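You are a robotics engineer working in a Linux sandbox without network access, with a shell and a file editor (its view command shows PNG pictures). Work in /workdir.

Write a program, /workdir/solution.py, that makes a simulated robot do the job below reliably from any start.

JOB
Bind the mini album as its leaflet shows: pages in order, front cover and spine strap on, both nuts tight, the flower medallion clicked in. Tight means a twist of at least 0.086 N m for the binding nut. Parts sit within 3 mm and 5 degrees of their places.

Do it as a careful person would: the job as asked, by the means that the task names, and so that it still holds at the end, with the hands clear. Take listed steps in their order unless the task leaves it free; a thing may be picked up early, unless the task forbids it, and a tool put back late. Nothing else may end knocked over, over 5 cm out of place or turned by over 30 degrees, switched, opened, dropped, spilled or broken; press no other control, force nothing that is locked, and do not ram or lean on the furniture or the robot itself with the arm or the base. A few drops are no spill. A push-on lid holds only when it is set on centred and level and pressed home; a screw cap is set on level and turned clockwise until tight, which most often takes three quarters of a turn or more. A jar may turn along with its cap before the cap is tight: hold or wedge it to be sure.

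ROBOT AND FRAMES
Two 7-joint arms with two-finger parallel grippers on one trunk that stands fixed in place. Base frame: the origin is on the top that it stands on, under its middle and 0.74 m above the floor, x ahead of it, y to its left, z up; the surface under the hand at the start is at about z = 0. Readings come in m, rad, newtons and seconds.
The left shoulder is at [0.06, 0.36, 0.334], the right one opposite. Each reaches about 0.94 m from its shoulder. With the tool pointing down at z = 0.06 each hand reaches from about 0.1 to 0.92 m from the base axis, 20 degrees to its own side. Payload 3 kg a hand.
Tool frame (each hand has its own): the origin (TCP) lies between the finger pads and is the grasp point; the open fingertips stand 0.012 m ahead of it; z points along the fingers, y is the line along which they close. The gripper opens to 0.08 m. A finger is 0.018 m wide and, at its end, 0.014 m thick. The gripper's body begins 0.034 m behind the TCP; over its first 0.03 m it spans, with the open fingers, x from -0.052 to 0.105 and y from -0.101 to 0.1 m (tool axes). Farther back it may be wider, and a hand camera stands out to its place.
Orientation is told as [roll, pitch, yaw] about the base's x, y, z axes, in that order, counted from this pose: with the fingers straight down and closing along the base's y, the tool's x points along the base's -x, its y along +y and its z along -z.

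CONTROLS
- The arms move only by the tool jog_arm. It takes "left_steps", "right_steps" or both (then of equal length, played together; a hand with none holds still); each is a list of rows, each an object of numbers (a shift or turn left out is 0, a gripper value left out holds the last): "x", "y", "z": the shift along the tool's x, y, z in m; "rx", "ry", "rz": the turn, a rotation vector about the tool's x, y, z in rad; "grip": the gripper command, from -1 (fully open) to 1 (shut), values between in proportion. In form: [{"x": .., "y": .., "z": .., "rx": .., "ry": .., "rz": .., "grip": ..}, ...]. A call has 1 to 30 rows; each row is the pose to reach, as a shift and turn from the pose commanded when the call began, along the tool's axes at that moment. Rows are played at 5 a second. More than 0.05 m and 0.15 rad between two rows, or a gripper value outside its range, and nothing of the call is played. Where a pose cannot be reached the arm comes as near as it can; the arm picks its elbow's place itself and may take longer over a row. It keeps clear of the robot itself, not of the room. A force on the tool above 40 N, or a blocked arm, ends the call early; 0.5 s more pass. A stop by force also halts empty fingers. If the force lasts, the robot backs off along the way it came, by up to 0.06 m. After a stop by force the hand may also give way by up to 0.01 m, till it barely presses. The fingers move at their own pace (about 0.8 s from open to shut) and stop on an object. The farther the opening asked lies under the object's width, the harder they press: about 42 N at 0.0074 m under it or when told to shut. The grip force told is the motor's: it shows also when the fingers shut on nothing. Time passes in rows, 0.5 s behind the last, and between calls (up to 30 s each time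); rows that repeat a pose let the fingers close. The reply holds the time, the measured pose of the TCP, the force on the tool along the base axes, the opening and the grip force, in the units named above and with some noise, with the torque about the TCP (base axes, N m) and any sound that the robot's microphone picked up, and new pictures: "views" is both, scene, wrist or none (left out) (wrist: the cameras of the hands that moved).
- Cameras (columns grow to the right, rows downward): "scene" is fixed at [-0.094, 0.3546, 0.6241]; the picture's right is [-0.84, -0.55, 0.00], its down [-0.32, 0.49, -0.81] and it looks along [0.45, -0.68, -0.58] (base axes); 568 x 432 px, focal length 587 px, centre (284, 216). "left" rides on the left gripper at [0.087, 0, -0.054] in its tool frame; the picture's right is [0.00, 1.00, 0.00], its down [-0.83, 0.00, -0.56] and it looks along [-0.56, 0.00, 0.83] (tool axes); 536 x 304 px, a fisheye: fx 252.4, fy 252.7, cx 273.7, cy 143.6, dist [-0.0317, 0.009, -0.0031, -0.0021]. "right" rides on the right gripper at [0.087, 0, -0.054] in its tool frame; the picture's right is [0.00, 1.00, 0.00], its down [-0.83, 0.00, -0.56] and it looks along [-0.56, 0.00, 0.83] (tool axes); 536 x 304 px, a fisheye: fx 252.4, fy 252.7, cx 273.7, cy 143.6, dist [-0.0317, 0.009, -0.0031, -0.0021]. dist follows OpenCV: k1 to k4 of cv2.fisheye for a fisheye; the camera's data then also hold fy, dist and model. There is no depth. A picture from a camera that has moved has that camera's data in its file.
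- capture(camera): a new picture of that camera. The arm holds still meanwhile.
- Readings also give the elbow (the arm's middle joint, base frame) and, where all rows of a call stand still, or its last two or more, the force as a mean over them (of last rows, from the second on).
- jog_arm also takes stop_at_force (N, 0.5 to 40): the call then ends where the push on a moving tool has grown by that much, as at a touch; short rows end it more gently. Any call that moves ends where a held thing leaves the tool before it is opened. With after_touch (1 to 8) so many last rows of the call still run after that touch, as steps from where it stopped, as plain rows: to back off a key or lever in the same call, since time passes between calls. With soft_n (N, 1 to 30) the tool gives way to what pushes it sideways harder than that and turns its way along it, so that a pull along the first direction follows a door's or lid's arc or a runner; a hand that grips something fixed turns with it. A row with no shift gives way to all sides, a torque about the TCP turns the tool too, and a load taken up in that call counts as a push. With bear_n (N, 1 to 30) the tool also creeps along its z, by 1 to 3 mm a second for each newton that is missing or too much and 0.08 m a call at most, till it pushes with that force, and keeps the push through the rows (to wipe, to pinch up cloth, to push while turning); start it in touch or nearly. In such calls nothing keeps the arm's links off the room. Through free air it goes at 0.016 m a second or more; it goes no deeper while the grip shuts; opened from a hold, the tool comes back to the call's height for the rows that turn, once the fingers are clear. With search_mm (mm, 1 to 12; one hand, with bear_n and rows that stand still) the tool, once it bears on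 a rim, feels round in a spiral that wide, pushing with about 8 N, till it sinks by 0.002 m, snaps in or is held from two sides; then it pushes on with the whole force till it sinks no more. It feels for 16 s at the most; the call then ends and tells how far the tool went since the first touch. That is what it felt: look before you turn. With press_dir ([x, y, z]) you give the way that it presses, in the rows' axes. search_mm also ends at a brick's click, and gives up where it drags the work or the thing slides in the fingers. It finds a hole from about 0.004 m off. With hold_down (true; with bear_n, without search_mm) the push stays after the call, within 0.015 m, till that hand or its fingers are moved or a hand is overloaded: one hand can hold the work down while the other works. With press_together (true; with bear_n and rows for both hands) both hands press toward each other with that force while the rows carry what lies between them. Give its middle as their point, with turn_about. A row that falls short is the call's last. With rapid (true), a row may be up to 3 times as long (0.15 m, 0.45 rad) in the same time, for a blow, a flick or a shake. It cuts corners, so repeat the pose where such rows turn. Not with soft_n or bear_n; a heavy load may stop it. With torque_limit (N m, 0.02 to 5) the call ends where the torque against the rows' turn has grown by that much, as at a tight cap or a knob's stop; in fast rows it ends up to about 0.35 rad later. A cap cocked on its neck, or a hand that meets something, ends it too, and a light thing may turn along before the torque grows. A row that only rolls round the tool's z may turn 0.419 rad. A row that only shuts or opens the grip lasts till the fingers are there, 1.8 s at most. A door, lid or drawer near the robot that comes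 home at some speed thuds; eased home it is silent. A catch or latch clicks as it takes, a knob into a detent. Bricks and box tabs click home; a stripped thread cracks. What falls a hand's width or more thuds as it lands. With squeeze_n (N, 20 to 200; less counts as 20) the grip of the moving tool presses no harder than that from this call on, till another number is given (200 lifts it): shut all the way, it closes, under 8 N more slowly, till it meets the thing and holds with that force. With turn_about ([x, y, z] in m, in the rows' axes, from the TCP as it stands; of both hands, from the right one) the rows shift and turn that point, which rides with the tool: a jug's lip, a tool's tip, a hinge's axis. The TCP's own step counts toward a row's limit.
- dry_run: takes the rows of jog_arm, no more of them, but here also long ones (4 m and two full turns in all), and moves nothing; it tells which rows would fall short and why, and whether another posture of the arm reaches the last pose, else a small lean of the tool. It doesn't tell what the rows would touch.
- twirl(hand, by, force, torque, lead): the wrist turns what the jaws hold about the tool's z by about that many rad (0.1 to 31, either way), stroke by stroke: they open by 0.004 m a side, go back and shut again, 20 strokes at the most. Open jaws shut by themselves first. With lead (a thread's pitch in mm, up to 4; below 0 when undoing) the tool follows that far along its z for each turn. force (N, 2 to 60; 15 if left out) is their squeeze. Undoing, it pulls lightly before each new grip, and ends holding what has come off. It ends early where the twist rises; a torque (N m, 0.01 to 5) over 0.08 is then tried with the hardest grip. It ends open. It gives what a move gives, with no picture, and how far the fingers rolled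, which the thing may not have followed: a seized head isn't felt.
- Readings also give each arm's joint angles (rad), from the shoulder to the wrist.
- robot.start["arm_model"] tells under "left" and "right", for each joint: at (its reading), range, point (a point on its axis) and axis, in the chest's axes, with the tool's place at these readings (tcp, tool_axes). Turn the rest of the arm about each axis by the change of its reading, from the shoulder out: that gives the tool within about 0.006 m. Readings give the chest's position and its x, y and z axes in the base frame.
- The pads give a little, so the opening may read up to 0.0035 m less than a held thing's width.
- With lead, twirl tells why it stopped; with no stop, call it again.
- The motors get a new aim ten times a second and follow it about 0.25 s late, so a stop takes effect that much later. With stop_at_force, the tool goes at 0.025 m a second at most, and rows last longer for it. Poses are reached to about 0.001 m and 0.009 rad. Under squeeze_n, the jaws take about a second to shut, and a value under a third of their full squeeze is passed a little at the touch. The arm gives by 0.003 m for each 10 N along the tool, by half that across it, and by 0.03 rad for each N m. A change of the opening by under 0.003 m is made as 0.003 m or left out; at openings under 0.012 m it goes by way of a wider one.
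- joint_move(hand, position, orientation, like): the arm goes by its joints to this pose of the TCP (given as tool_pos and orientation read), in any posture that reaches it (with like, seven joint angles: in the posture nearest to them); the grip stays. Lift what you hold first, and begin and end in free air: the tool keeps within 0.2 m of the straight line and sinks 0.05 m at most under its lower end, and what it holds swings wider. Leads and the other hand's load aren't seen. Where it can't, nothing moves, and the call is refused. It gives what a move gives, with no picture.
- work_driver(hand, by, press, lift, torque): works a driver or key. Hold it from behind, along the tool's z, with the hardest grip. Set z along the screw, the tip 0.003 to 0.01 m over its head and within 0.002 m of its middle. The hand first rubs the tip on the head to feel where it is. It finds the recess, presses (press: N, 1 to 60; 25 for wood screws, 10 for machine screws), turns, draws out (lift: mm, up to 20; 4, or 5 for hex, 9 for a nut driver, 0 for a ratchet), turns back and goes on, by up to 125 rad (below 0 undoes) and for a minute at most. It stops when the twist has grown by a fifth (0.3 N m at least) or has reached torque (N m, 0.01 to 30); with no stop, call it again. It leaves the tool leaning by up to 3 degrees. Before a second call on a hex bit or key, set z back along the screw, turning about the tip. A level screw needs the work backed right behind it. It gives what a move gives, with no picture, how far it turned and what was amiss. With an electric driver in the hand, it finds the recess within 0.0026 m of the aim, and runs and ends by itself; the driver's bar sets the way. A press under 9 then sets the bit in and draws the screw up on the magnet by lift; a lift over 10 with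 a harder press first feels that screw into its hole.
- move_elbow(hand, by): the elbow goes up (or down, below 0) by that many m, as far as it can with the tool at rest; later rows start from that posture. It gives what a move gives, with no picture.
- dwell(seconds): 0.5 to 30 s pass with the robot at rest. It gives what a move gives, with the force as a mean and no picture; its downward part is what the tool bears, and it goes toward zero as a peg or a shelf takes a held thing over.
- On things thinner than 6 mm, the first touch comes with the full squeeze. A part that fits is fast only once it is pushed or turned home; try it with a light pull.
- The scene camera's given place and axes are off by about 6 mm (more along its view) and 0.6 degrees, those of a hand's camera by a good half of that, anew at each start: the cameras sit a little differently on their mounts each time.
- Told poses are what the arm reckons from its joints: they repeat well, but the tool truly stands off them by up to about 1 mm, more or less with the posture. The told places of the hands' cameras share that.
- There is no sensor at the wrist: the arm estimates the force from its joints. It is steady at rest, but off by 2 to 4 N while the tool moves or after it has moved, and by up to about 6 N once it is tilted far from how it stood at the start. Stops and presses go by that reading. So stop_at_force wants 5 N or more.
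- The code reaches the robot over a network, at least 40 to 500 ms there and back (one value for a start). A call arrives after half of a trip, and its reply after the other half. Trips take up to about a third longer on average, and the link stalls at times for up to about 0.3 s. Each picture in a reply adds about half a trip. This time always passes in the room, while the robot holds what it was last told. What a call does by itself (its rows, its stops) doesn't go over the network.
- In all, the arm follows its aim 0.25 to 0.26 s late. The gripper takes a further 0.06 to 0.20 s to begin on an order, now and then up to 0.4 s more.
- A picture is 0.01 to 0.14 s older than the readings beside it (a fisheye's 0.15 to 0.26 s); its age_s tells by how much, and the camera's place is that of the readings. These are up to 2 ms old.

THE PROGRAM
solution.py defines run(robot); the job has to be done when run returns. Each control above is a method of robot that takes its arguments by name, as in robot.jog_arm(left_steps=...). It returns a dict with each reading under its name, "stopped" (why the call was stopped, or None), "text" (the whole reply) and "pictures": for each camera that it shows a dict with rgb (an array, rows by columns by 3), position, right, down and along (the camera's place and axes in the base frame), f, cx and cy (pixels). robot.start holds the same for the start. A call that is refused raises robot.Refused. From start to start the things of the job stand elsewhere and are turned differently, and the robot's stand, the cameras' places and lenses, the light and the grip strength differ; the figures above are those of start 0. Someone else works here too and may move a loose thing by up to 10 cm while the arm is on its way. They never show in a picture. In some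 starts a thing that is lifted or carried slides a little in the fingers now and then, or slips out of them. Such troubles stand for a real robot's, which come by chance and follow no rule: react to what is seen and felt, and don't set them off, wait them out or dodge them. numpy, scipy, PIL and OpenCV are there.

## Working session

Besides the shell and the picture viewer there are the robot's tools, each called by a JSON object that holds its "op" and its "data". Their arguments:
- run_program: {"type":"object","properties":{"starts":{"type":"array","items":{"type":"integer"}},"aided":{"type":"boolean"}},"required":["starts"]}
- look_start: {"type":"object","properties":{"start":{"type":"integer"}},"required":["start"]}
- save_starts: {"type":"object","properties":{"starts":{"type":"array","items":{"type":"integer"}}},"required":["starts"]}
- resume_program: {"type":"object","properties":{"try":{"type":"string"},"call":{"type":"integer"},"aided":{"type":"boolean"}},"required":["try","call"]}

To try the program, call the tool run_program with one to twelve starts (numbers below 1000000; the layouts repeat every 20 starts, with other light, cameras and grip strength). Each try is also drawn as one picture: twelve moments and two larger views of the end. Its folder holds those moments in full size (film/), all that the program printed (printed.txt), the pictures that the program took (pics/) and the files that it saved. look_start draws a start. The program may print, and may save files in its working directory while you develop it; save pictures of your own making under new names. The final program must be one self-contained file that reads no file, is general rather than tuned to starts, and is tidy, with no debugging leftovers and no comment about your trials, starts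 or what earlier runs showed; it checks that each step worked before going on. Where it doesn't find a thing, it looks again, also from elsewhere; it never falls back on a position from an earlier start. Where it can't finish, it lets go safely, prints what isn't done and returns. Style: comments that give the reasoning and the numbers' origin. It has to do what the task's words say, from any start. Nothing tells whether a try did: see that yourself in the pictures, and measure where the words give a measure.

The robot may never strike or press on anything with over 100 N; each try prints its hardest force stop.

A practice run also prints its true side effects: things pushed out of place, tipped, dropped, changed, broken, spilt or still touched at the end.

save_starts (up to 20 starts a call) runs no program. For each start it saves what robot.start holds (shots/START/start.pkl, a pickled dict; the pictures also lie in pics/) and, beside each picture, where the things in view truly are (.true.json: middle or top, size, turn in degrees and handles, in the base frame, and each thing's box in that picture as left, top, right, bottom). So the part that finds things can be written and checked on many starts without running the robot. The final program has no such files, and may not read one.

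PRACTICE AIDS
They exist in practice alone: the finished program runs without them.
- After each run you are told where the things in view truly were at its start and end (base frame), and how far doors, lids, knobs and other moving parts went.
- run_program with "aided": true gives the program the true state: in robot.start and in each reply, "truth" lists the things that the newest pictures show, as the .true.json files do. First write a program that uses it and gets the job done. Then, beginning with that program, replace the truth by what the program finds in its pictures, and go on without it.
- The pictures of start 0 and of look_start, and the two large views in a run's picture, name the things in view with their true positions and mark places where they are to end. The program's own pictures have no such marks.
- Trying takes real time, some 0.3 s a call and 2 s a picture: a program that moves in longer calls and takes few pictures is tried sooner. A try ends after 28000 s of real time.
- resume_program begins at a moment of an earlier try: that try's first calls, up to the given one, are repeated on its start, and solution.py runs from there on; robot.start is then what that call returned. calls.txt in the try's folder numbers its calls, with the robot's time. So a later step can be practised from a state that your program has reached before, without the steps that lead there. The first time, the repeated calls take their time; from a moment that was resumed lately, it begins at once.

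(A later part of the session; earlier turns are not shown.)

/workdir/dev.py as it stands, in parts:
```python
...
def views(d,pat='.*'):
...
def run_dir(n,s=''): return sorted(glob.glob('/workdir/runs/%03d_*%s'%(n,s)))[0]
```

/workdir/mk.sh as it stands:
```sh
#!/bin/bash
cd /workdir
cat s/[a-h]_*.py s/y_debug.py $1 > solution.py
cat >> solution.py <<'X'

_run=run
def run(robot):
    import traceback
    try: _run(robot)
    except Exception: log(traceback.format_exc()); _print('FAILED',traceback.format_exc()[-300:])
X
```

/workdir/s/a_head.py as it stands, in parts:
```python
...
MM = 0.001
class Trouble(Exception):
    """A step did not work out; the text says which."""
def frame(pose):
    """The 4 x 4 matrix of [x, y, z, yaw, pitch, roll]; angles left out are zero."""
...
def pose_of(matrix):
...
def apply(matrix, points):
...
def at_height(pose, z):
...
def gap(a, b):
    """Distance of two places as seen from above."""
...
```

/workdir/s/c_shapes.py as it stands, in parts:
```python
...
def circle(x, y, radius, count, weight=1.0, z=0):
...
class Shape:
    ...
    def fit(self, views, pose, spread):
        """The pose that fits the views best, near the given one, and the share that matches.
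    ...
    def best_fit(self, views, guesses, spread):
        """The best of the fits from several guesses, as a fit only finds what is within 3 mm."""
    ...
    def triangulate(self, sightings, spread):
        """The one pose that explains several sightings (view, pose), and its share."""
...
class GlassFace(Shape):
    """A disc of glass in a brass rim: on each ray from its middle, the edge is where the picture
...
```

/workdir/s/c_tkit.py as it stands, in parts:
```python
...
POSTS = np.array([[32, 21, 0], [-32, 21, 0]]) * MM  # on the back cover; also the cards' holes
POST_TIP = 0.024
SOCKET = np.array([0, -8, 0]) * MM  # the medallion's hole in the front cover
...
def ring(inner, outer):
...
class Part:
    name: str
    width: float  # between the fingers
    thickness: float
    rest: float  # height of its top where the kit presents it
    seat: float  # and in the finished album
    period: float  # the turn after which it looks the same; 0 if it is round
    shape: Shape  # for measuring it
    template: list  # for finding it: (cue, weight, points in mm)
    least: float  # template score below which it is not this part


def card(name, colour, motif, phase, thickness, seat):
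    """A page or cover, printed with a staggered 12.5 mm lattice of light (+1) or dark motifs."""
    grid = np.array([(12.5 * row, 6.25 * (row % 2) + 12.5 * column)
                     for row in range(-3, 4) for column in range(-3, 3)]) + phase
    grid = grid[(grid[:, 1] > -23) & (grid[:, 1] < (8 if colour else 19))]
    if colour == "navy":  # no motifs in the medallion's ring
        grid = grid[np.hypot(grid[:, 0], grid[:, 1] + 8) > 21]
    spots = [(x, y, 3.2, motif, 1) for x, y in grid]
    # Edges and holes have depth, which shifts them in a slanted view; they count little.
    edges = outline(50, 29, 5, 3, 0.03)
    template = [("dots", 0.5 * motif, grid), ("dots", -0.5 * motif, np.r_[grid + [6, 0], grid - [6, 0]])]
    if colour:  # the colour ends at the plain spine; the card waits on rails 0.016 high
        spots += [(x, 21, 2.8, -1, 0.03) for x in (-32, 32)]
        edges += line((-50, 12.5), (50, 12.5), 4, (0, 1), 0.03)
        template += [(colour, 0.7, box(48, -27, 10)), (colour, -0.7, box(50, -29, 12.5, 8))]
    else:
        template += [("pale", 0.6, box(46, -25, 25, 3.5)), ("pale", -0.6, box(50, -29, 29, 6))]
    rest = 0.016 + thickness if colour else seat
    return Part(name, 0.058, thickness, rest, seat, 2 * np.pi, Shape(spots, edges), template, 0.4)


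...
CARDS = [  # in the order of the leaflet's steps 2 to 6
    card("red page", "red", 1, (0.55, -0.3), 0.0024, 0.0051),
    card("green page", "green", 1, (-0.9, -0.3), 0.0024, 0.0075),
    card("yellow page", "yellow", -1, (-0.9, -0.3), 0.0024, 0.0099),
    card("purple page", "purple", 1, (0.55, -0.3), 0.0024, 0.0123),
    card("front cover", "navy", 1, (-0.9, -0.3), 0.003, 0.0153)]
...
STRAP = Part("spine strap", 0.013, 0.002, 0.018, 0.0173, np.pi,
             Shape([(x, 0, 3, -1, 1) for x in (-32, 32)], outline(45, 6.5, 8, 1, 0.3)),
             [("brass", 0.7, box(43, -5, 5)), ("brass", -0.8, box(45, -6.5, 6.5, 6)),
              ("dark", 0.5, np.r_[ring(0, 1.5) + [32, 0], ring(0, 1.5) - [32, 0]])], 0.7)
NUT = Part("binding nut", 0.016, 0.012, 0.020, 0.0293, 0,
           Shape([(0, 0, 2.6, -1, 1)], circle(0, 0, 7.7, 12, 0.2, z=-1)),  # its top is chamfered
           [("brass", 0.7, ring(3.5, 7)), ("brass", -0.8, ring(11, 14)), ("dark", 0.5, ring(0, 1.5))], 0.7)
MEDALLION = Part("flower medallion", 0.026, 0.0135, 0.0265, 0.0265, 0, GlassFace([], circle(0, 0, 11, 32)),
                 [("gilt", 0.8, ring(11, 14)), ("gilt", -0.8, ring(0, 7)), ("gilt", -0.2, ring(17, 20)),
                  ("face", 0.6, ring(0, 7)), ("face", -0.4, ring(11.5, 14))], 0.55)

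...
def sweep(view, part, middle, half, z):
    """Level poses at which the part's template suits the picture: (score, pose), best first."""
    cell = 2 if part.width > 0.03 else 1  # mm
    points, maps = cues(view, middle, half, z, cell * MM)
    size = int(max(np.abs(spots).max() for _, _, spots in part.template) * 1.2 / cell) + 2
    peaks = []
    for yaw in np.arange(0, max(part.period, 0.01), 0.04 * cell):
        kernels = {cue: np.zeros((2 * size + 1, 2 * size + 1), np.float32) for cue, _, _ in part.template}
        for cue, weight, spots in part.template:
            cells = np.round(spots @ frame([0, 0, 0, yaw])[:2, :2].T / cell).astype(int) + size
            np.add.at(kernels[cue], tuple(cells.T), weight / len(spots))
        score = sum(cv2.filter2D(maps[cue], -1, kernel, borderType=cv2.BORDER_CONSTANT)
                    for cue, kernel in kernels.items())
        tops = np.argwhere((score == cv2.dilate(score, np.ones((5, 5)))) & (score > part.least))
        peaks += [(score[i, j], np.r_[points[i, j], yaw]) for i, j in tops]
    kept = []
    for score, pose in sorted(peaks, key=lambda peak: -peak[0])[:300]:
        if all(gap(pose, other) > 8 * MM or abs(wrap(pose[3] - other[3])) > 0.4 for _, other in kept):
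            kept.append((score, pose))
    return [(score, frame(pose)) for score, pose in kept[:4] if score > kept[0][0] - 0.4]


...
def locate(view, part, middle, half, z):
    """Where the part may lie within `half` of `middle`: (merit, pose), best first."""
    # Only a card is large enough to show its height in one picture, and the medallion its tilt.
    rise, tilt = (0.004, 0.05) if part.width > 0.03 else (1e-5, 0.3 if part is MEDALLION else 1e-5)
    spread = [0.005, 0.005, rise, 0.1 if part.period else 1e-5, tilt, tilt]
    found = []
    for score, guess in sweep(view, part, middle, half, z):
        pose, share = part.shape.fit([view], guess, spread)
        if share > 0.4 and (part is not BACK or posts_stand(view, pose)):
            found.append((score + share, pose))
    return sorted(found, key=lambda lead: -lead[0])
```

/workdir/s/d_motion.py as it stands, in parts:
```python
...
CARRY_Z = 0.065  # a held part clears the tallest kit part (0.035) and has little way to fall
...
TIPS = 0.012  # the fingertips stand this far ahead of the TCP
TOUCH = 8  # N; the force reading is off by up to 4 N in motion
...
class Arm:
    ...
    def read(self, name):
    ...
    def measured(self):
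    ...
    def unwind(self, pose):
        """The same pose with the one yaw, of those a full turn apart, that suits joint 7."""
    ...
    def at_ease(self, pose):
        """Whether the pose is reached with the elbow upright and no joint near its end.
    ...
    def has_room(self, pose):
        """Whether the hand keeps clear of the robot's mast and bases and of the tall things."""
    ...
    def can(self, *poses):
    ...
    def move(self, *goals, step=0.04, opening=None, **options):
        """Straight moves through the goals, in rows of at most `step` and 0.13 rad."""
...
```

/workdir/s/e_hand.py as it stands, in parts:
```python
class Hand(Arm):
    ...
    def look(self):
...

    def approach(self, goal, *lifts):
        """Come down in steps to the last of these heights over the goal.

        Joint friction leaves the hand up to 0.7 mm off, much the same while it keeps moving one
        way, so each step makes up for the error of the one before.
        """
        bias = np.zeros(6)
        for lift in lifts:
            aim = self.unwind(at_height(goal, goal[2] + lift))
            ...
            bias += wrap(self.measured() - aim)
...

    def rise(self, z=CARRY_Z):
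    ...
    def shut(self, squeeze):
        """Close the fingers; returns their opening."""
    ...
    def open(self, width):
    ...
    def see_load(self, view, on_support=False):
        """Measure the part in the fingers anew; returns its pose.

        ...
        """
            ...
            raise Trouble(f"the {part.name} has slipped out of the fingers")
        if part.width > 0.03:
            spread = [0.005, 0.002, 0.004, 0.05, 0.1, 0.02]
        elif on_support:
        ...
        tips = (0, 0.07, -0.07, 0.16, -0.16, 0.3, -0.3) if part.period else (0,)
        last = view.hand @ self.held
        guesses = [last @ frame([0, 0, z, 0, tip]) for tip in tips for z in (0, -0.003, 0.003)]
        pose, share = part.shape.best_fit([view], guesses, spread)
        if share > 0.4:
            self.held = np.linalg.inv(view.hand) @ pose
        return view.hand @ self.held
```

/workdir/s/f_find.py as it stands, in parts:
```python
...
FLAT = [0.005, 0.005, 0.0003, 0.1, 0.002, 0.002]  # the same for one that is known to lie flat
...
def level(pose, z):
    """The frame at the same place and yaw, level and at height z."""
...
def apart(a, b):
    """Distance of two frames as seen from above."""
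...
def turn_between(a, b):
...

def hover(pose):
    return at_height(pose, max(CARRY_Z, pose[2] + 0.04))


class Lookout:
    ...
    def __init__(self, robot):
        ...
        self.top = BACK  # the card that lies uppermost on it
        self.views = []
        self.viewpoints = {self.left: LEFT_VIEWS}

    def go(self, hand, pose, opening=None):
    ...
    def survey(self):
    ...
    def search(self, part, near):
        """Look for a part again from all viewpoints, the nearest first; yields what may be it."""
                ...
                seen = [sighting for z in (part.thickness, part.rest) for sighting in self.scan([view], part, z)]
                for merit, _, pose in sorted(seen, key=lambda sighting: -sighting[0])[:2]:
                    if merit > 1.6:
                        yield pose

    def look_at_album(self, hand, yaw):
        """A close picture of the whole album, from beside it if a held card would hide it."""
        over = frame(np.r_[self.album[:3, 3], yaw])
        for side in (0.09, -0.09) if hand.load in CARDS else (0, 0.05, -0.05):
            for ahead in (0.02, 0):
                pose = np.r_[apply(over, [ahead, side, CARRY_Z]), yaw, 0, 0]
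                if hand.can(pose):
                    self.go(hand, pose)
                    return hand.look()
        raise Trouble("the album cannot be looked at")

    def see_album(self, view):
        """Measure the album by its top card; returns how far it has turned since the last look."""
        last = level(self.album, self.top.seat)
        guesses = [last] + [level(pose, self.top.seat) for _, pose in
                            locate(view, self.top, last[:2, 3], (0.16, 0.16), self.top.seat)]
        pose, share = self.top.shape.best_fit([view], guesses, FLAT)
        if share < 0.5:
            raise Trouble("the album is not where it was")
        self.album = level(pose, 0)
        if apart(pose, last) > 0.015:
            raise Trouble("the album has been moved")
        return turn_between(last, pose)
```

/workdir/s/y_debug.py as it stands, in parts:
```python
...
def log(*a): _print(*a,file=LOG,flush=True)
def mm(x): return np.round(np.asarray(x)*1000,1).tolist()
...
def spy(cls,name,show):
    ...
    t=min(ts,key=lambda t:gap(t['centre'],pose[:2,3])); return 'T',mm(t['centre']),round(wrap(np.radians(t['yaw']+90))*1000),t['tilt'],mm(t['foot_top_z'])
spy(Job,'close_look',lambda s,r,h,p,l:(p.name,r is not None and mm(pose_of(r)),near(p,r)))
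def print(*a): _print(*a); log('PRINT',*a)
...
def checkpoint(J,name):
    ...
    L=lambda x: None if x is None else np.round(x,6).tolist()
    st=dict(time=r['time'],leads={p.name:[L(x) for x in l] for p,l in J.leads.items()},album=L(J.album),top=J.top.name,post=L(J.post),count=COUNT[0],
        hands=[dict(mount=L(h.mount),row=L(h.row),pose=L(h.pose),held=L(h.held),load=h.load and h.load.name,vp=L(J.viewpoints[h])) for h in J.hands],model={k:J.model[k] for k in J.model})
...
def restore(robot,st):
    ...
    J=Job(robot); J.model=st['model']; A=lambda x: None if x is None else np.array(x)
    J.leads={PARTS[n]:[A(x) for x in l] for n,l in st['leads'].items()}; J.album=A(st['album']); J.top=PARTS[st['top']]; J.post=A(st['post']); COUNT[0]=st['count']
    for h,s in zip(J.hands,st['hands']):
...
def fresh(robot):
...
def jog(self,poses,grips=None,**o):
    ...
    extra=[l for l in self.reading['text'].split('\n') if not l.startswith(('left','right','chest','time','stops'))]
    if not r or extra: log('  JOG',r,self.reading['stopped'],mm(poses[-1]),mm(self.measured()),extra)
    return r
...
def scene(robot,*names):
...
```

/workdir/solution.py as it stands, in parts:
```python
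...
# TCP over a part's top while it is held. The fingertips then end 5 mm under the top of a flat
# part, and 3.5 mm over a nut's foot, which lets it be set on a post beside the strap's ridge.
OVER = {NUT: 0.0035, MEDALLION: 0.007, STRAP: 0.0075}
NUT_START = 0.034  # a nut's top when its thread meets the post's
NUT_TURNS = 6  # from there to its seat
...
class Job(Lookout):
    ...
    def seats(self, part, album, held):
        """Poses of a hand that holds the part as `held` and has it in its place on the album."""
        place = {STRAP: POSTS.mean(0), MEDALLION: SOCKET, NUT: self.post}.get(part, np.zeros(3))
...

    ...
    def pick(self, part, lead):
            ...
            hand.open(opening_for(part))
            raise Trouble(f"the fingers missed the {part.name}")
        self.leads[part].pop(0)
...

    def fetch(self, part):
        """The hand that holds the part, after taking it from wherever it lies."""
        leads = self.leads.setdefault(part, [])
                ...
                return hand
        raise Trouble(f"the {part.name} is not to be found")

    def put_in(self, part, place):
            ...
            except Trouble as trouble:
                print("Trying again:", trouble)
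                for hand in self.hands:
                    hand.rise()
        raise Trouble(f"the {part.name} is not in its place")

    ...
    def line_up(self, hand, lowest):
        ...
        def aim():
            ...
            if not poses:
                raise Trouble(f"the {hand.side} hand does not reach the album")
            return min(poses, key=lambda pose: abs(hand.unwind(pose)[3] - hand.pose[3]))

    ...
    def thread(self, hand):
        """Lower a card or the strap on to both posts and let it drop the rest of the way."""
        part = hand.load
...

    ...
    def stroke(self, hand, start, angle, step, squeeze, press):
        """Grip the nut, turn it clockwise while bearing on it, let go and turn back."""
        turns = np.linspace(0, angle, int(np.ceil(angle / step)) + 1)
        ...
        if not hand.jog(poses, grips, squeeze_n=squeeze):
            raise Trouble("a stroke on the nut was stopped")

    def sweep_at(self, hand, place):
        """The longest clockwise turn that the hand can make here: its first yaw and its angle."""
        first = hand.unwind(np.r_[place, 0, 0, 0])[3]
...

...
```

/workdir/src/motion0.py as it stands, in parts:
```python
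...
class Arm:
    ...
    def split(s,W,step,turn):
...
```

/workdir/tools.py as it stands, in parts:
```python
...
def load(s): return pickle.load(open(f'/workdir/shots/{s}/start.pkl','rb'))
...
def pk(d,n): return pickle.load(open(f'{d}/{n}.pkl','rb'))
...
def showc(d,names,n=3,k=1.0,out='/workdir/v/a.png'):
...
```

```bash
cd /workdir && python - <<'E'
s=open('s/c_tkit.py').read()
s=s.replace('''MEDALLION = Part("flower medallion", 0.026, 0.0135, 0.0265, 0.0265, 0, GlassFace([], circle(0, 0, 11, 32)),''','''MEDALLION = Part("flower medallion", 0.026, 0.0106, 0.0236, 0.0236, 0,  # its top is the rim's
                 GlassFace([], circle(0, 0, 10.8, 32)),''')
s=s.replace('''("face", -0.4, ring(11.5, 14))], 0.55)''','''("face", -0.4, ring(11.5, 14))], 1.3)''')
s=s.replace('''template, 0.4)''','''template, 1.55)''')
s=s.replace('''ring(0, 1.5) - [32, 0]])], 0.7)''','''ring(0, 1.5) - [32, 0]])], 1.6)''')
s=s.replace('''("dark", 0.5, ring(0, 1.5))], 0.7)''','''("dark", 0.5, ring(0, 1.5))], 1.7)''')
s=s.replace("    least: float  # template score below which it is not this part","    least: float  # merit (template score plus share of matched features) that tells it from other things")
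s=s.replace("& (score > part.least))","& (score > part.least - 1))")
s=s.replace("        if share > 0.4 and (part","        if share > 0.4 and score + share > part.least and (part")
open('s/c_tkit.py','w').write(s)

s=open('s/e_hand.py').read()
a=s.index('        if part.width > 0.03:\n            spread'); 
s=s[:a]+'''        last = view.hand @ self.held
        if part in CARDS:
            spread = [0.005, 0.002, 0.004, 0.05, 0.1, 0.02]
            moves = [(z, tip) for tip in (0, 0.07, -0.07, 0.16, -0.16, 0.3, -0.3) for z in (0, -0.003, 0.003)]
        elif on_support:
            spread, moves = [0.002, 0.002, 0.0001, 0.05, 0.003, 0.003], [(0, 0)]
        else:
            spread = [0.0002, 0.0002, 0.003, 0.005, 0.05 if part is STRAP else 0.003, 0.003]
            moves = [(0, 0), (-0.003, 0), (0.003, 0)] + [(0, 0.15), (0, -0.15)] * (part is STRAP)
        pose, share = part.shape.best_fit([view], [last @ frame([0, 0, z, 0, tip]) for z, tip in moves], spread)
        if share < 0.4:
            return last
        change = pose_of(np.linalg.inv(last) @ pose)
        if part not in CARDS and not on_support:  # keep only what stands out of the noise
            change *= [0, 0, 1, 0, abs(change[4]) > 0.08, 0]
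        self.held = self.held @ frame(change)
        return pose
'''
s=s.replace('''    def approach(self, goal, *lifts):''','''    def approach(self, goal, *lifts):''')
open('s/e_hand.py','w').write(s)

s=open('s/f_find.py').read()
s=s.replace('''                for merit, _, pose in sorted(seen, key=lambda sighting: -sighting[0])[:2]:
                    if merit > 1.6:
                        yield pose
''','''                poses = [pose for _, _, pose in sorted(seen, key=lambda sighting: -sighting[0])]
                yield from [pose for pose in poses if self.is_loose(part, pose)][:2]

    def is_loose(self, part, pose):
        return part is not NUT or all(gap(pose[:2, 3], apply(self.album, post)) > 0.012 for post in self.bound)

    def sight(self, view, part, lead):
        """The likeliest sighting of the part around a lead, or None."""
        for z in (lead[2, 3], part.thickness, part.rest):
            found = [(merit - 4 * apart(pose, lead), pose)
                     for merit, pose in locate(view, part, lead[:2, 3], (0.15, 0.15), z) if self.is_loose(part, pose)]
            if found:
                pose = max(found, key=lambda sighting: sighting[0])[1]
                if part.period < 4:  # of the yaws at which it looks the same, keep the lead's
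                    turn = turn_between(pose, lead)
                    pose = pose @ frame([0, 0, 0, np.round(turn / part.period) * part.period if part.period else turn])
                return pose
        return None

    def measure(self, hand, part, view, pose):
        """The exact pose of a part that the hand has just sighted, or None if it is not that part.

        A small part takes a second picture, from 0.05 m aside, to show its height.
        """
        if part not in CARDS:
            here = hand.pose
            sides = [np.r_[apply(level(frame(here), here[2]), [0, y, 0]), here[3:]] for y in (0.05, -0.05)]
            self.go(hand, next((side for side in sides if hand.can(side)), at_height(here, here[2] + 0.05)))
            second = hand.look()
            other = self.sight(second, part, pose)
            if other is None:
                return None
            tilts = {MEDALLION: [0.3, 0.3], STRAP: [0.1, 1e-5]}.get(part, [1e-5, 1e-5])
            pose, share = part.shape.triangulate([(view, pose), (second, other)],
                                                 [0.01, 0.01, 0.01, 0.1 if part.period else 1e-5, *tilts])
            if share < 0.5 or not part.thickness - 0.004 < pose[2, 3] < 0.05:
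                return None
            # Where it lies level, or at the kit's height, that is surer than the two pictures.
            if tilt_of(pose) < 0.13:
                z = part.rest if abs(pose[2, 3] - part.rest) < 0.0015 else pose[2, 3]
                pose, _ = part.shape.fit([view], level(pose, z), [0.002, 0.002, 1e-5, 0.05 if part.period else 1e-5, 1e-5, 1e-5])
        elif tilt_of(pose) < 0.03:
            pose = level(pose, pose[2, 3])
        return pose
''')
s=s.replace('''def hover(pose):''','''def tilt_of(pose):
    return np.arccos(min(1, pose[2, 2]))


def hover(pose):''')
s=s.replace('''        self.views = []
''','''        self.bound = []  # the posts whose nuts are tight
        self.views = []
''')
a=s.index('    def look_at_album')
s=s[:a]+'''    def look_at_album(self, hand, yaw):
        """A close picture of the whole album, from beside it if a long load would hide it."""
        over = frame(np.r_[self.album[:3, 3], yaw])
        for side in (0.09, -0.09) if hand.load and hand.load.period else (0, 0.05, -0.05):
            for ahead in (0.02, 0):
                pose = np.r_[apply(over, [ahead, side, CARRY_Z]), yaw, 0, 0]
                if hand.can(pose):
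                    self.go(hand, pose)
                    return hand.look()
        raise Trouble("the album cannot be looked at")

    def see_album(self, view):
        """Measure the album by its top card; returns how far it has turned since the last look."""
        last = level(self.album, self.top.seat)
        guesses = [level(pose, self.top.seat) for _, pose in
                   locate(view, self.top, last[:2, 3], (0.16, 0.16), self.top.seat)]
        pose, share = self.top.shape.best_fit([view], guesses + [last], FLAT)
        if share < 0.5:
            raise Trouble("the album is not where it was")
        self.album = level(pose, 0)
        return turn_between(last, pose)

    def find_album(self, hand, yaw):
        """Look at the album, and again from the right place if it has been moved."""
        for _ in range(3):
            last, view = self.album, self.look_at_album(hand, yaw)
            self.see_album(view)
            if apart(last, self.album) < 0.02:
                return view
        raise Trouble("the album keeps moving")
'''
open('s/f_find.py','w').write(s)
E
cat > s/g_job.py <<'E'

# ----------------------------------------------------------------------------------------- job

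PAGE_GRIP = -0.004  # between the rails (0.018 from a card's middle), a little away from the brush
# TCP over a part's top while it is held. The fingertips then end 5 mm under the top of a flat
# part, and 3.5 mm over a nut's foot, which lets it be set on a post beside the strap's ridge.
OVER = {NUT: 0.0035, MEDALLION: 0.0065, STRAP: 0.0075}
NUT_START = 0.034  # a nut's top when its thread meets the post's
# A hole finds its rounded post from 1.4 mm off. After a miss the aim goes round at that distance.
HOPS = np.array([(0, 0), (0, 1), (-1, -0.5), (1, -0.5), (0, -1.4), (1.3, 0.8), (-1.3, 0.8)]) * 1.1 * MM


def opening_for(part):
    return part.width + 0.014


def grasps(part):
    """Poses of the hand in the frame of a part that it holds."""
    yaws = (0, np.pi) if part.period else np.arange(24) * np.pi / 12
    over = OVER.get(part, 0.007)
    # A pitched finger reaches lower with the corner of its 18 mm wide end.
    return [frame([PAGE_GRIP * (part in CARDS), 0, over + TIPS * np.cos(pitch) + 0.009 * abs(np.sin(pitch)) - TIPS, 0])
            @ frame([0, 0, 0, yaw, pitch]) for pitch in (0, -0.25, 0.3, 0.55) for yaw in yaws]


class Job(Lookout):
    def __init__(self, robot):
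        super().__init__(robot)
        self.post = POSTS[0]  # the one that gets the next nut

    def seats(self, part, album, held):
        """Poses of a hand that holds the part as `held` and has it in its place on the album."""
        place = {STRAP: POSTS.mean(0), MEDALLION: SOCKET, NUT: self.post}.get(part, np.zeros(3))
        hands = [album @ frame([*place[:2], part.seat, yaw]) @ np.linalg.inv(held)
                 for yaw in np.arange(0, 6.2, part.period or np.pi / 12)]
        if part is MEDALLION:  # the fingers close along the spine, clear of the strap
            hands = [pose for pose in hands if abs(np.sin(turn_between(album, pose))) > 0.75]
        return [pose_of(pose) for pose in hands]

    def option(self, part, pose, album):
        """The plainest hand and grasp that take the part at this pose and bring it to the album."""
        def cost(option):
            hand, grasp = option
            yaw, pitch, roll = np.abs(pose_of(pose @ grasp)[3:])
            return 2 * roll + pitch + 1.5 * abs(pose_of(grasp)[4]) + 0.05 * yaw + 0.1 * (hand is self.right)

        for hand, grasp in sorted(((hand, grasp) for grasp in grasps(part) for hand in self.hands), key=cost):
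            goal = pose_of(pose @ grasp)
            if hand.can(goal, hover(goal)) and any(map(hand.can, self.seats(part, album, np.linalg.inv(grasp)))):
                return hand, grasp
        return None

    # ----- picking up

    def close_in(self, part, lead):
        """Follow a lead till the part is measured: hand, grasp and pose, or None."""
        pose = None
        for _ in range(4):
            option = self.option(part, lead, self.album)
            if option is None:
                return None
            hand, grasp = option
            self.go(hand, hover(pose_of(lead @ grasp)), opening_for(part))
            view = hand.look()
            pose = self.sight(view, part, lead)
            if pose is not None and apart(pose, lead) < 0.02:
                pose = self.measure(hand, part, view, pose)
            if pose is None:
                return None
            last, lead = lead, pose
            change = Rotation.from_matrix((np.linalg.inv(last) @ pose)[:3, :3]).magnitude()
            if apart(pose, last) < 0.015 and change < 0.2 and hand.can(pose_of(pose @ grasp)):
                return hand, grasp, pose
        return None

    def pick(self, part, lead):
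        """Take the part that a lead points to; returns the hand that holds it, or None."""
        found = self.close_in(part, lead)
        if found is None:
            return None
        hand, grasp, pose = found
        self.leads[part].insert(0, pose)
        goal = pose_of(pose @ grasp)
        tips = apply(frame(goal), [[x, y * (opening_for(part) / 2 + 0.014), -TIPS] for x in (-0.009, 0.009) for y in (-1, 1)])
        goal[2] += max(0, 0.0003 - tips[:, 2].min())  # the fingertips stay off the table
        self.go(hand, hover(goal))
        hand.approach(goal, 0.02, 0.008, 0)
        hand.shut(20)
        if not hand.grips(part):
            hand.open(opening_for(part))
            raise Trouble(f"the fingers missed the {part.name}")
        self.leads[part].pop(0)
        hand.load, hand.held = part, np.linalg.inv(frame(hand.measured())) @ pose
        hand.see_load(hand.look(), on_support=True)
        hand.rise()
        return hand

    def fetch(self, part):
        """The hand that holds the part, after taking it from wherever it lies."""
        leads = self.leads.setdefault(part, [])
        near = leads[0][:2, 3] if leads else self.album[:2, 3]
        for hand in self.hands:
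            if hand.load is part:
                if hand.grips(part):
                    return hand
                near = hand.pose
                leads.insert(0, level(frame(hand.pose) @ hand.held, part.thickness))
                hand.open(opening_for(part))
        while leads:
            if hand := self.pick(part, leads.pop(0)):
                return hand
        for lead in self.search(part, near):
            if hand := self.pick(part, lead):
                return hand
        raise Trouble(f"the {part.name} is not to be found")

    def put_in(self, part, place):
        for _ in range(5):
            try:
                return place(self.fetch(part))
            except Trouble as trouble:
                print("Trying again:", trouble)
                for hand in self.hands:
                    hand.rise()
        raise Trouble(f"the {part.name} is not in its place")

    # ----- setting down

    def aim(self, hand):
        """The pose at which the hand has its load in place, with the least turn from here."""
        poses = [pose for pose in self.seats(hand.load, self.album, hand.held) if hand.can(pose)]
        if not poses:
            raise Trouble(f"the {hand.side} hand does not reach the album")
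        return min(poses, key=lambda pose: abs(hand.unwind(pose)[3] - hand.pose[3]))

    def insert(self, hand, entry, depth, is_in):
        """Lower the load into its place and let go of it.

        Its top is at `entry` when it meets the album, and is lowered by `depth` from there.
        `is_in` judges its pose after that.
        """
        part = hand.load
        hand.see_load(self.find_album(hand, self.aim(hand)[3]))
        self.go(hand, at_height(self.aim(hand), CARRY_Z))
        lift = entry - part.seat
        hand.approach(self.aim(hand), lift + 0.016)
        hand.see_load(hand.look())
        for hop in HOPS:
            goal = hand.approach(self.aim(hand) + np.r_[hop, np.zeros(4)], lift + 0.01, lift + 0.006, lift + 0.002)
            hand.move(at_height(goal, goal[2] + lift - depth(goal[2] + lift)), step=0.0012, stop_at_force=TOUCH)
            if is_in(hand.see_load(hand.look())):
                hand.open(opening_for(part))
                hand.rise()
                return
            hand.rise(goal[2] + lift + 0.01)
        raise Trouble(f"the {part.name} does not go into its place")

    def thread(self, hand):
        """Lower a card or the strap on to both posts and let it drop the rest of the way."""
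        part = hand.load
        holes = POSTS - (part is STRAP) * POSTS.mean(0)
        # The fingertips stop 2 mm over the stack, which they would drag, and over the nut board.
        lowest = max(part.seat - part.thickness + 0.002, 0.0095) + TIPS
        self.insert(hand, POST_TIP + part.thickness, lambda z: z - lowest,
                    lambda pose: apply(pose, holes)[:, 2].max() < POST_TIP)
        if part in CARDS:
            self.top = part

    def start_nut(self, hand):
        self.insert(hand, POST_TIP + NUT.thickness, lambda z: 0.003, lambda pose: pose[2, 3] < NUT_START + MM)

    def stroke(self, hand, start, angle, step, squeeze, press):
        """Grip the nut, turn it clockwise while bearing on it, let go and turn back."""
        turns = np.linspace(0, angle, int(np.ceil(angle / step)) + 1)
        back = np.linspace(angle, 0, int(np.ceil(angle / 0.41)) + 1)
        poses = [start] + [start - [0, 0, press, turn, 0, 0] for turn in turns]
        grips = [0] + [None] * (len(turns) + 1) + [0.024]
        poses += [start - [0, 0, 0, turn, 0, 0] for turn in np.r_[angle, back]]
        if not hand.jog(poses, grips, squeeze_n=squeeze):
            raise Trouble("a stroke on the nut was stopped")

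    def sweep_at(self, hand, place):
        """The longest clockwise turn that the hand can make here: its first yaw and its angle."""
        first = hand.unwind(np.r_[place, 0, 0, 0])[3]
        yaws = first + np.arange(-31, 32) * 0.205
        good = [hand.has_room(pose) and hand.at_ease(pose) for pose in (np.r_[place, yaw, 0, 0] for yaw in yaws)]
        runs = [(len(list(takewhile(bool, good[i::-1][:17]))) - 1, -abs(yaws[i] - 1.64), i) for i in range(len(yaws))]
        count, _, i = max(runs)
        return yaws[i], count * 0.205

    def see_nut(self, hand, yaw):
        """The pose of the nut on the present post."""
        self.find_album(hand, yaw)
        lead = self.album @ frame([*self.post[:2], 0.032])
        self.go(hand, np.r_[lead[:2, 3], CARRY_Z, yaw, 0, 0], 0.04)
        view = hand.look()
        pose = self.sight(view, NUT, lead)
        pose = None if pose is None else self.measure(hand, NUT, view, pose)
        if pose is None or apart(pose, lead) > 0.004:
            raise Trouble("the nut is not on its post")
        return pose

    def click_in(self, hand):
        self.insert(hand, MEDALLION.seat + 0.0025, lambda z: 0.0025, lambda pose: pose[2, 3] < MEDALLION.seat + 0.0019)
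E
python - <<'E'
s=open('/workdir/s/y_debug.py').read()
s=s.replace("spy(Job,'close_look',lambda s,r,h,p,l:(p.name,r is not None and mm(pose_of(r)),near(p,r)))","spy(Lookout,'measure',lambda s,r,h,p,*l:(p.name,r is not None and mm(pose_of(r)),near(p,r)))\nspy(Shape,'triangulate',lambda s,r,*a:(mm(pose_of(r[0])),r[1]))\nspy(Lookout,'sight',lambda s,r,v,p,l:(p.name,r is not None and mm(pose_of(r))))")
s=s.replace("post=L(J.post),","post=L(J.post),bound=L(J.bound),").replace("J.post=A(st['post']);","J.post=A(st['post']); J.bound=[A(x) for x in st['bound']];")
s=s.replace("if not r or extra: log('  JOG',r,self.reading['stopped'],mm(poses[-1]),mm(self.measured()),extra)","extra=[l for l in extra if not l.startswith('stopped')]\n    if not r or extra: log('  JOG',r,(self.reading['stopped'] or '')[11:70],mm(poses[-1]),mm(self.measured()),self.read('contact_force'),extra)")
open('/workdir/s/y_debug.py','w').write(s)
E
cat > s/z_1.py <<'E'

def run(robot):
    J=fresh(robot); t=time.time(); J.survey(); log('cpu',time.time()-t)
    for p,l in J.leads.items(): log(p.name,[mm(pose_of(x)[:4]) for x in l])
    checkpoint(J,'survey')
    for part in CARDS+[STRAP]:
        J.put_in(part,J.thread); checkpoint(J,part.name.split()[0])
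    for i in (0,1):
        J.post=POSTS[i]
        J.put_in(NUT,J.start_nut); checkpoint(J,'nut%d'%i)
        hand=J.left
        yaw, angle = J.sweep_at(hand, apply(J.album, J.post) + [0, 0, 0.0388])
        p=J.see_nut(hand,yaw)
        start = np.r_[p[:2,3],.0388, yaw, 0, 0]
        J.go(hand, at_height(start, CARRY_Z), 0.024)
        start = hand.approach(start, 0.015, 0.006, 0)
        log(scene(robot,'album back cover','binding nut'))
        for press,step,sq in [(.0012,.41,20)]*2+[(.003,.41,30)]*2+[(0,.41,20)]+[(.0012,.25,20)]*2+[(.003,.25,30)]*2:
            turns = np.linspace(0, angle, int(np.ceil(angle / step)) + 1)
            hand.jog([start]*2,[0],squeeze_n=sq); a=scene(robot,'album back cover'); m0=hand.measured()
            hand.jog([start - [0, 0, press, turn, 0, 0] for turn in np.r_[0,turns,angle,angle]]); F=hand.read('contact_force'); M=hand.read('moment'); b=scene(robot,'album back cover'); m1=hand.measured()
            hand.jog([start - [0, 0, 0, turn, 0, 0] for turn in np.r_[angle,np.linspace(angle,0,9),0]],[None,.024])
            log('S',press,step,sq,a,b,scene(robot,'album back cover'),mm(m0[:3]),mm(m1[:3]),F,M)
        hand.rise(); J.see_nut(hand,yaw); checkpoint(J,'screwed%d'%i)
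        J.bound.append(J.post)
    J.put_in(MEDALLION,J.click_in); checkpoint(J,'medallion')
E
./mk.sh s/z_1.py; python -c "import solution"
```

```text
(no output)
```

{"op": "run_program", "data": {"starts": [16], "aided": true}}

```text
start 16: the program ran to its end; ended at 306 s after 214 calls; force stops 0; side effects: album page purple is still touched; picture: runs/032_start16/film.png
truly, at the start (base frame, m): album back cover middle [0.278, -0.112, 0.012], turned -99.0 degrees; album page middle [0.444, -0.34, 0.017], turned -86.0 degrees; album page middle [0.418, 0.011, 0.017], turned -86.0 degrees; album page middle [0.438, -0.252, 0.017], turned -86.0 degrees; album page middle [0.425, -0.076, 0.017], turned -86.0 degrees; album front cover middle [0.431, -0.164, 0.018], turned -86.0 degrees; spine strap middle [0.247, 0.048, 0.021], turned -86.0 degrees; binding nut middle [0.3, -0.232, 0.014], turned 66.0 degrees; binding nut middle [0.28, -0.277, 0.014], turned 66.0 degrees; flower medallion middle [0.243, -0.015, 0.017], turned -27.0 degrees; album leaflet middle [0.63, -0.045, 0.133], turned -91.0 degrees; brush glue middle [0.445, 0.17, 0.068], turned -90.0 degrees; navy card back middle [0.452, 0.24, 0.019], turned -90.0 degrees; inked core middle [0.38, 0.17, 0.02], turned -90.0 degrees; page board middle [0.431, -0.164, 0.008], turned -86.0 degrees; nut board middle [0.29, -0.255, 0.004], turned -114.0 degrees
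truly, at the end (base frame, m): album back cover middle [0.279, -0.112, 0.012], turned -99.0 degrees; album page middle [0.279, -0.112, 0.004], turned -99.0 degrees; album page middle [0.279, -0.112, 0.007], turned -99.0 degrees; album page middle [0.279, -0.112, 0.015], turned -99.0 degrees; album page middle [0.316, -0.026, 0.057], turned -99.0 degrees; album front cover middle [0.431, -0.164, 0.018], turned -86.0 degrees; spine strap middle [0.247, 0.048, 0.021], turned -86.0 degrees; binding nut middle [0.3, -0.232, 0.014], turned 66.0 degrees; binding nut middle [0.28, -0.277, 0.014], turned 66.0 degrees; flower medallion middle [0.243, -0.015, 0.017], turned -27.0 degrees; trim board middle [0.249, 0.022, 0.008], turned -86.0 degrees; page board middle [0.431, -0.164, 0.008], turned -86.0 degrees; glass cabochon middle [0.3, 0.17, 0.018], turned -90.0 degrees; inked core middle [0.38, 0.17, 0.02], turned -90.0 degrees; brush glue middle [0.445, 0.17, 0.068], turned -90.0 degrees; nut board middle [0.29, -0.255, 0.004], turned -114.0 degrees
Trying again: the left hand did not get to [0.31, -0.03, 0.06, -0.16]
Trying again: the album is not where it was
Trying again: the album is not where it was
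Trying again: the album is not where it was
Trying again: the album is not where it was
Trying again: the album is not where it was
FAILED ~~~^^^^^^^
  File "solution.py", line 1158, in run
    J.put_in(part,J.thread); checkpoint(J,part.name.split()[0])
    ~~~~~~~~^^^^^^^^^^^^^^^
  File "solution.py", line 1004, in put_in
    raise Trouble(f"the {part.name} is not in its place")
<run_path>.Trouble: the purple page is not in its place
```

```bash
cd /workdir; grep -v '^  v\|^see_load\|^sight\|^see_album' runs/032_start16/log.txt | cut -c1-250 | head -120
```

```text
calibrate [1.8, -0.4, -4.9, 1.4, 3.6, 3.2] {'bac': 6, 'red': 1, 'gre': 5, 'yel': 4, 'pur': 4, 'fro': 3}
calibrate [-0.8, -1.7, 0.1, -2.2, -2.3, -1.5] {'bac': 2, 'red': 3, 'gre': 4, 'yel': 3, 'pur': 3, 'fro': 2}
cpu 103.60876226425171
red page [[444.4, -340.4, 17.8, 74.5]]
green page [[418.4, 10.8, 17.7, 72.1]]
yellow page [[437.4, -252.3, 18.5, 72.1]]
purple page [[424.4, -76.9, 18.6, 72.0]]
front cover [[431.1, -165.0, 18.7, 72.8]]
spine strap [[247.0, 46.9, 18.0, 62.8], [442.9, -319.1, 18.0, 68.1]]
flower medallion [[243.6, -18.2, 23.6, -0.0], [378.0, 167.9, 23.6, 0.0], [397.0, -287.9, 23.6, 0.0], [437.7, -284.6, 23.6, 0.0]]
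binding nut [[279.6, -277.2, 20.0, -0.0], [300.2, -231.4, 20.0, 0.0]]
CHECKPOINT survey 114.4
measure red page [444.1, -339.8, 18.2, 71.2, 0.0, 0.0] ('T', [444.0, -340.0, 17.0], 70, 0, [16.0, 19.0])
  JOG False row 14 (left hand): the held thing left the tool; the comma [311.9, -26.9, 65.0, -159.3, 0.0, 0.0] [312.0, -26.7, 65.1, -161.0, 0.0, 2.0] [-0.2, -0.3, 1.0] []
PRINT Trying again: the left hand did not get to [0.31, -0.03, 0.06, -0.16]
measure red page [316.2, -28.5, 8.8, -115.3, 131.8, -2.3] ('T', [316.0, -28.0, 8.0], -105, 8, [0.0, 16.0])
CHECKPOINT red 182.9
measure green page [418.7, 11.3, 17.8, 71.1, 0.0, 0.0] ('T', [418.0, 11.0, 17.0], 70, 0, [16.0, 19.0])
CHECKPOINT green 222.3
measure yellow page [437.5, -252.1, 18.3, 71.4, 0.0, 0.0] ('T', [438.0, -252.0, 17.0], 70, 0, [16.0, 19.0])
  JOG False row 12 (left hand): the force on the tool changed by as muc [275.0, -112.2, 21.5, -158.6, 6.3, 2.9] [275.5, -112.8, 26.9, -157.0, 3.0, 8.0] [-0.8, -0.3, 1.6] []
CHECKPOINT yellow 262.7
measure purple page [425.0, -76.4, 18.2, 70.7, 0.0, 0.0] ('T', [425.0, -76.0, 17.0], 70, 0, [16.0, 19.0])
PRINT Trying again: the album is not where it was
PRINT Trying again: the album is not where it was
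PRINT Trying again: the album is not where it was
PRINT Trying again: the album is not where it was
PRINT Trying again: the album is not where it was
Traceback (most recent call last):
  File "solution.py", line 1182, in run
    try: _run(robot)
         ~~~~^^^^^^^
  File "solution.py", line 1158, in run
    J.put_in(part,J.thread); checkpoint(J,part.name.split()[0])
    ~~~~~~~~^^^^^^^^^^^^^^^
  File "solution.py", line 1004, in put_in
    raise Trouble(f"the {part.name} is not in its place")
<run_path>.Trouble: the purple page is not in its place
```

```bash
cd /workdir && grep -A22 'measure yellow' runs/032_start16/log.txt | cut -c1-220; python - <<'E'
from dev import *
d=run_dir(32)
ns=[n for n,p in views(d,'v.*')]
print(ns[-9:]); print([t for t in pk(d,ns[-1])['truth'] if 'page' in t['name'] or 'back cover' in t['name']])
showc(d,[ns[-9],ns[-8],ns[-5],ns[-1]],2,1.5)
E
```

```text
measure yellow page [437.5, -252.1, 18.3, 71.4, 0.0, 0.0] ('T', [438.0, -252.0, 17.0], 70, 0, [16.0, 19.0])
  v025 t237 left [434.1, -253.3, 25.4, 71.0, 2.0, 3.0] q3 0.53 open 0.0571 F [0.3, -1.7, 0.9]
see_load yellow page held [3.5, 0.6, -6.9, 1.2, -3.4, -4.0] at [437.5, -252.4, 18.5, 72.1, -1.4, -1.0] share 0.97 ('T', [438.0, -253.0, 17.0], 70, 0, [16.0, 19.0])
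  v026 t244 left [312.6, -26.1, 64.7, -159.0, -2.0, 3.0] q3 0.66 open 0.0571 F [-0.9, 0.2, 0.7]
see_album [278.7, -112.6, -159.9] share 1.00 ('T', [278.0, -112.0, 12.0], -157, 0, [0.0, 24.0])
see_load yellow page held [3.7, 0.5, -7.1, -1.7, -4.2, -5.0] at [316.3, -26.2, 57.6, -160.7, -6.2, -2.0] share 0.95 ('T', [316.0, -26.0, 57.0], -157, 0, [55.0, 58.0])
  v027 t249 left [275.3, -112.1, 49.9, -159.0, 4.0, 10.0] q3 0.63 open 0.0571 F [-0.5, 1.2, -0.1]
see_load yellow page held [3.7, 0.4, -7.0, -1.0, -4.6, -4.7] at [279.0, -112.2, 42.9, -160.0, -0.6, 5.3] share 1.00 ('T', [279.0, -112.0, 4.0], -157, 0, [3.0, 6.0])
  JOG False row 12 (left hand): the force on the tool changed by as muc [275.0, -112.2, 21.5, -158.6, 6.3, 2.9] [275.5, -112.8, 26.9, -157.0, 3.0, 8.0] [-0.8, -0.3, 1.6] []
  v028 t257 left [275.6, -112.8, 26.9, -157.0, 3.0, 8.0] q3 0.57 open 0.0571 F [-0.8, -0.1, 1.5]
see_load yellow page held [3.6, 0.6, -7.1, 0.2, -5.5, -2.6] at [279.2, -112.7, 19.8, -156.8, -2.5, 5.4] share 0.97 ('T', [279.0, -113.0, 7.0], -157, 0, [6.0, 8.0])
CHECKPOINT yellow 262.7
  v029 t266 left [420.1, -76.2, 65.1, 68.0, 9.0, -2.0] q3 0.59 open 0.0721 F [0.0, -0.1, -0.8]
sight purple page [425.0, -76.4, 18.2, 70.7, -3.9, -4.0]
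measure purple page [425.0, -76.4, 18.2, 70.7, 0.0, 0.0] ('T', [425.0, -76.0, 17.0], 70, 0, [16.0, 19.0])
  v030 t276 left [420.9, -76.7, 25.0, 70.0, 4.0, 0.0] q3 0.51 open 0.0571 F [-0.8, -0.2, 0.8]
see_load purple page held [4.2, 0.4, -6.9, -0.8, -7.0, -2.5] at [425.0, -76.0, 18.1, 69.2, -3.0, -2.5] share 0.90 ('T', [425.0, -76.0, 17.0], 70, 0, [16.0, 19.0])
  v031 t282 left [312.6, -25.8, 65.0, -160.0, 4.0, 2.0] q3 0.67 open 0.0571 F [0.4, 0.5, -1.8]
PRINT Trying again: the album is not where it was
  v032 t288 left [312.6, -25.8, 65.0, -160.0, 4.0, 2.0] q3 0.67 open 0.0571 F [0.4, 0.5, -1.8]
PRINT Trying again: the album is not where it was
  v033 t293 left [312.6, -25.8, 65.0, -160.0, 4.0, 2.0] q3 0.67 open 0.0571 F [0.4, 0.5, -1.8]
PRINT Trying again: the album is not where it was
['v027', 'v028', 'v029', 'v030', 'v031', 'v032', 'v033', 'v034', 'v035']
[{'name': 'album back cover', 'centre': [0.279, -0.112, 0.012], 'size': [0.058, 0.1, 0.024], 'yaw': -99.0, 'tilt': 0, 'foot_top_z': [0.0, 0.024]}, {'name': 'album page', 'centre': [0.279, -0.112, 0.004], 'size': [0.058, 0.1, 0.002], 'yaw': -99.0, 'tilt': 0, 'foot_top_z': [0.003, 0.006]}, {'name': 'album page', 'centre': [0.279, -0.112, 0.007], 'size': [0.058, 0.1, 0.002], 'yaw': -99.0, 'tilt': 0, 'foot_top_z': [0.006, 0.008]}, {'name': 'album page', 'centre': [0.279, -0.112, 0.015], 'size': [0.058, 0.1, 0.002], 'yaw': -99.0, 'tilt': 9, 'foot_top_z': [0.008, 0.023]}, {'name': 'album page', 'centre': [0.316, -0.026, 0.057], 'size': [0.058, 0.1, 0.002], 'yaw': -99.0, 'tilt': 0, 'foot_top_z': [0.056, 0.059]}, {'name': 'page board', 'centre': [0.431, -0.164, 0.008], 'size': [0.44, 0.1, 0.016], 'yaw': -86.0, 'tilt': 0, 'foot_top_z': [0.0, 0.016]}]
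```

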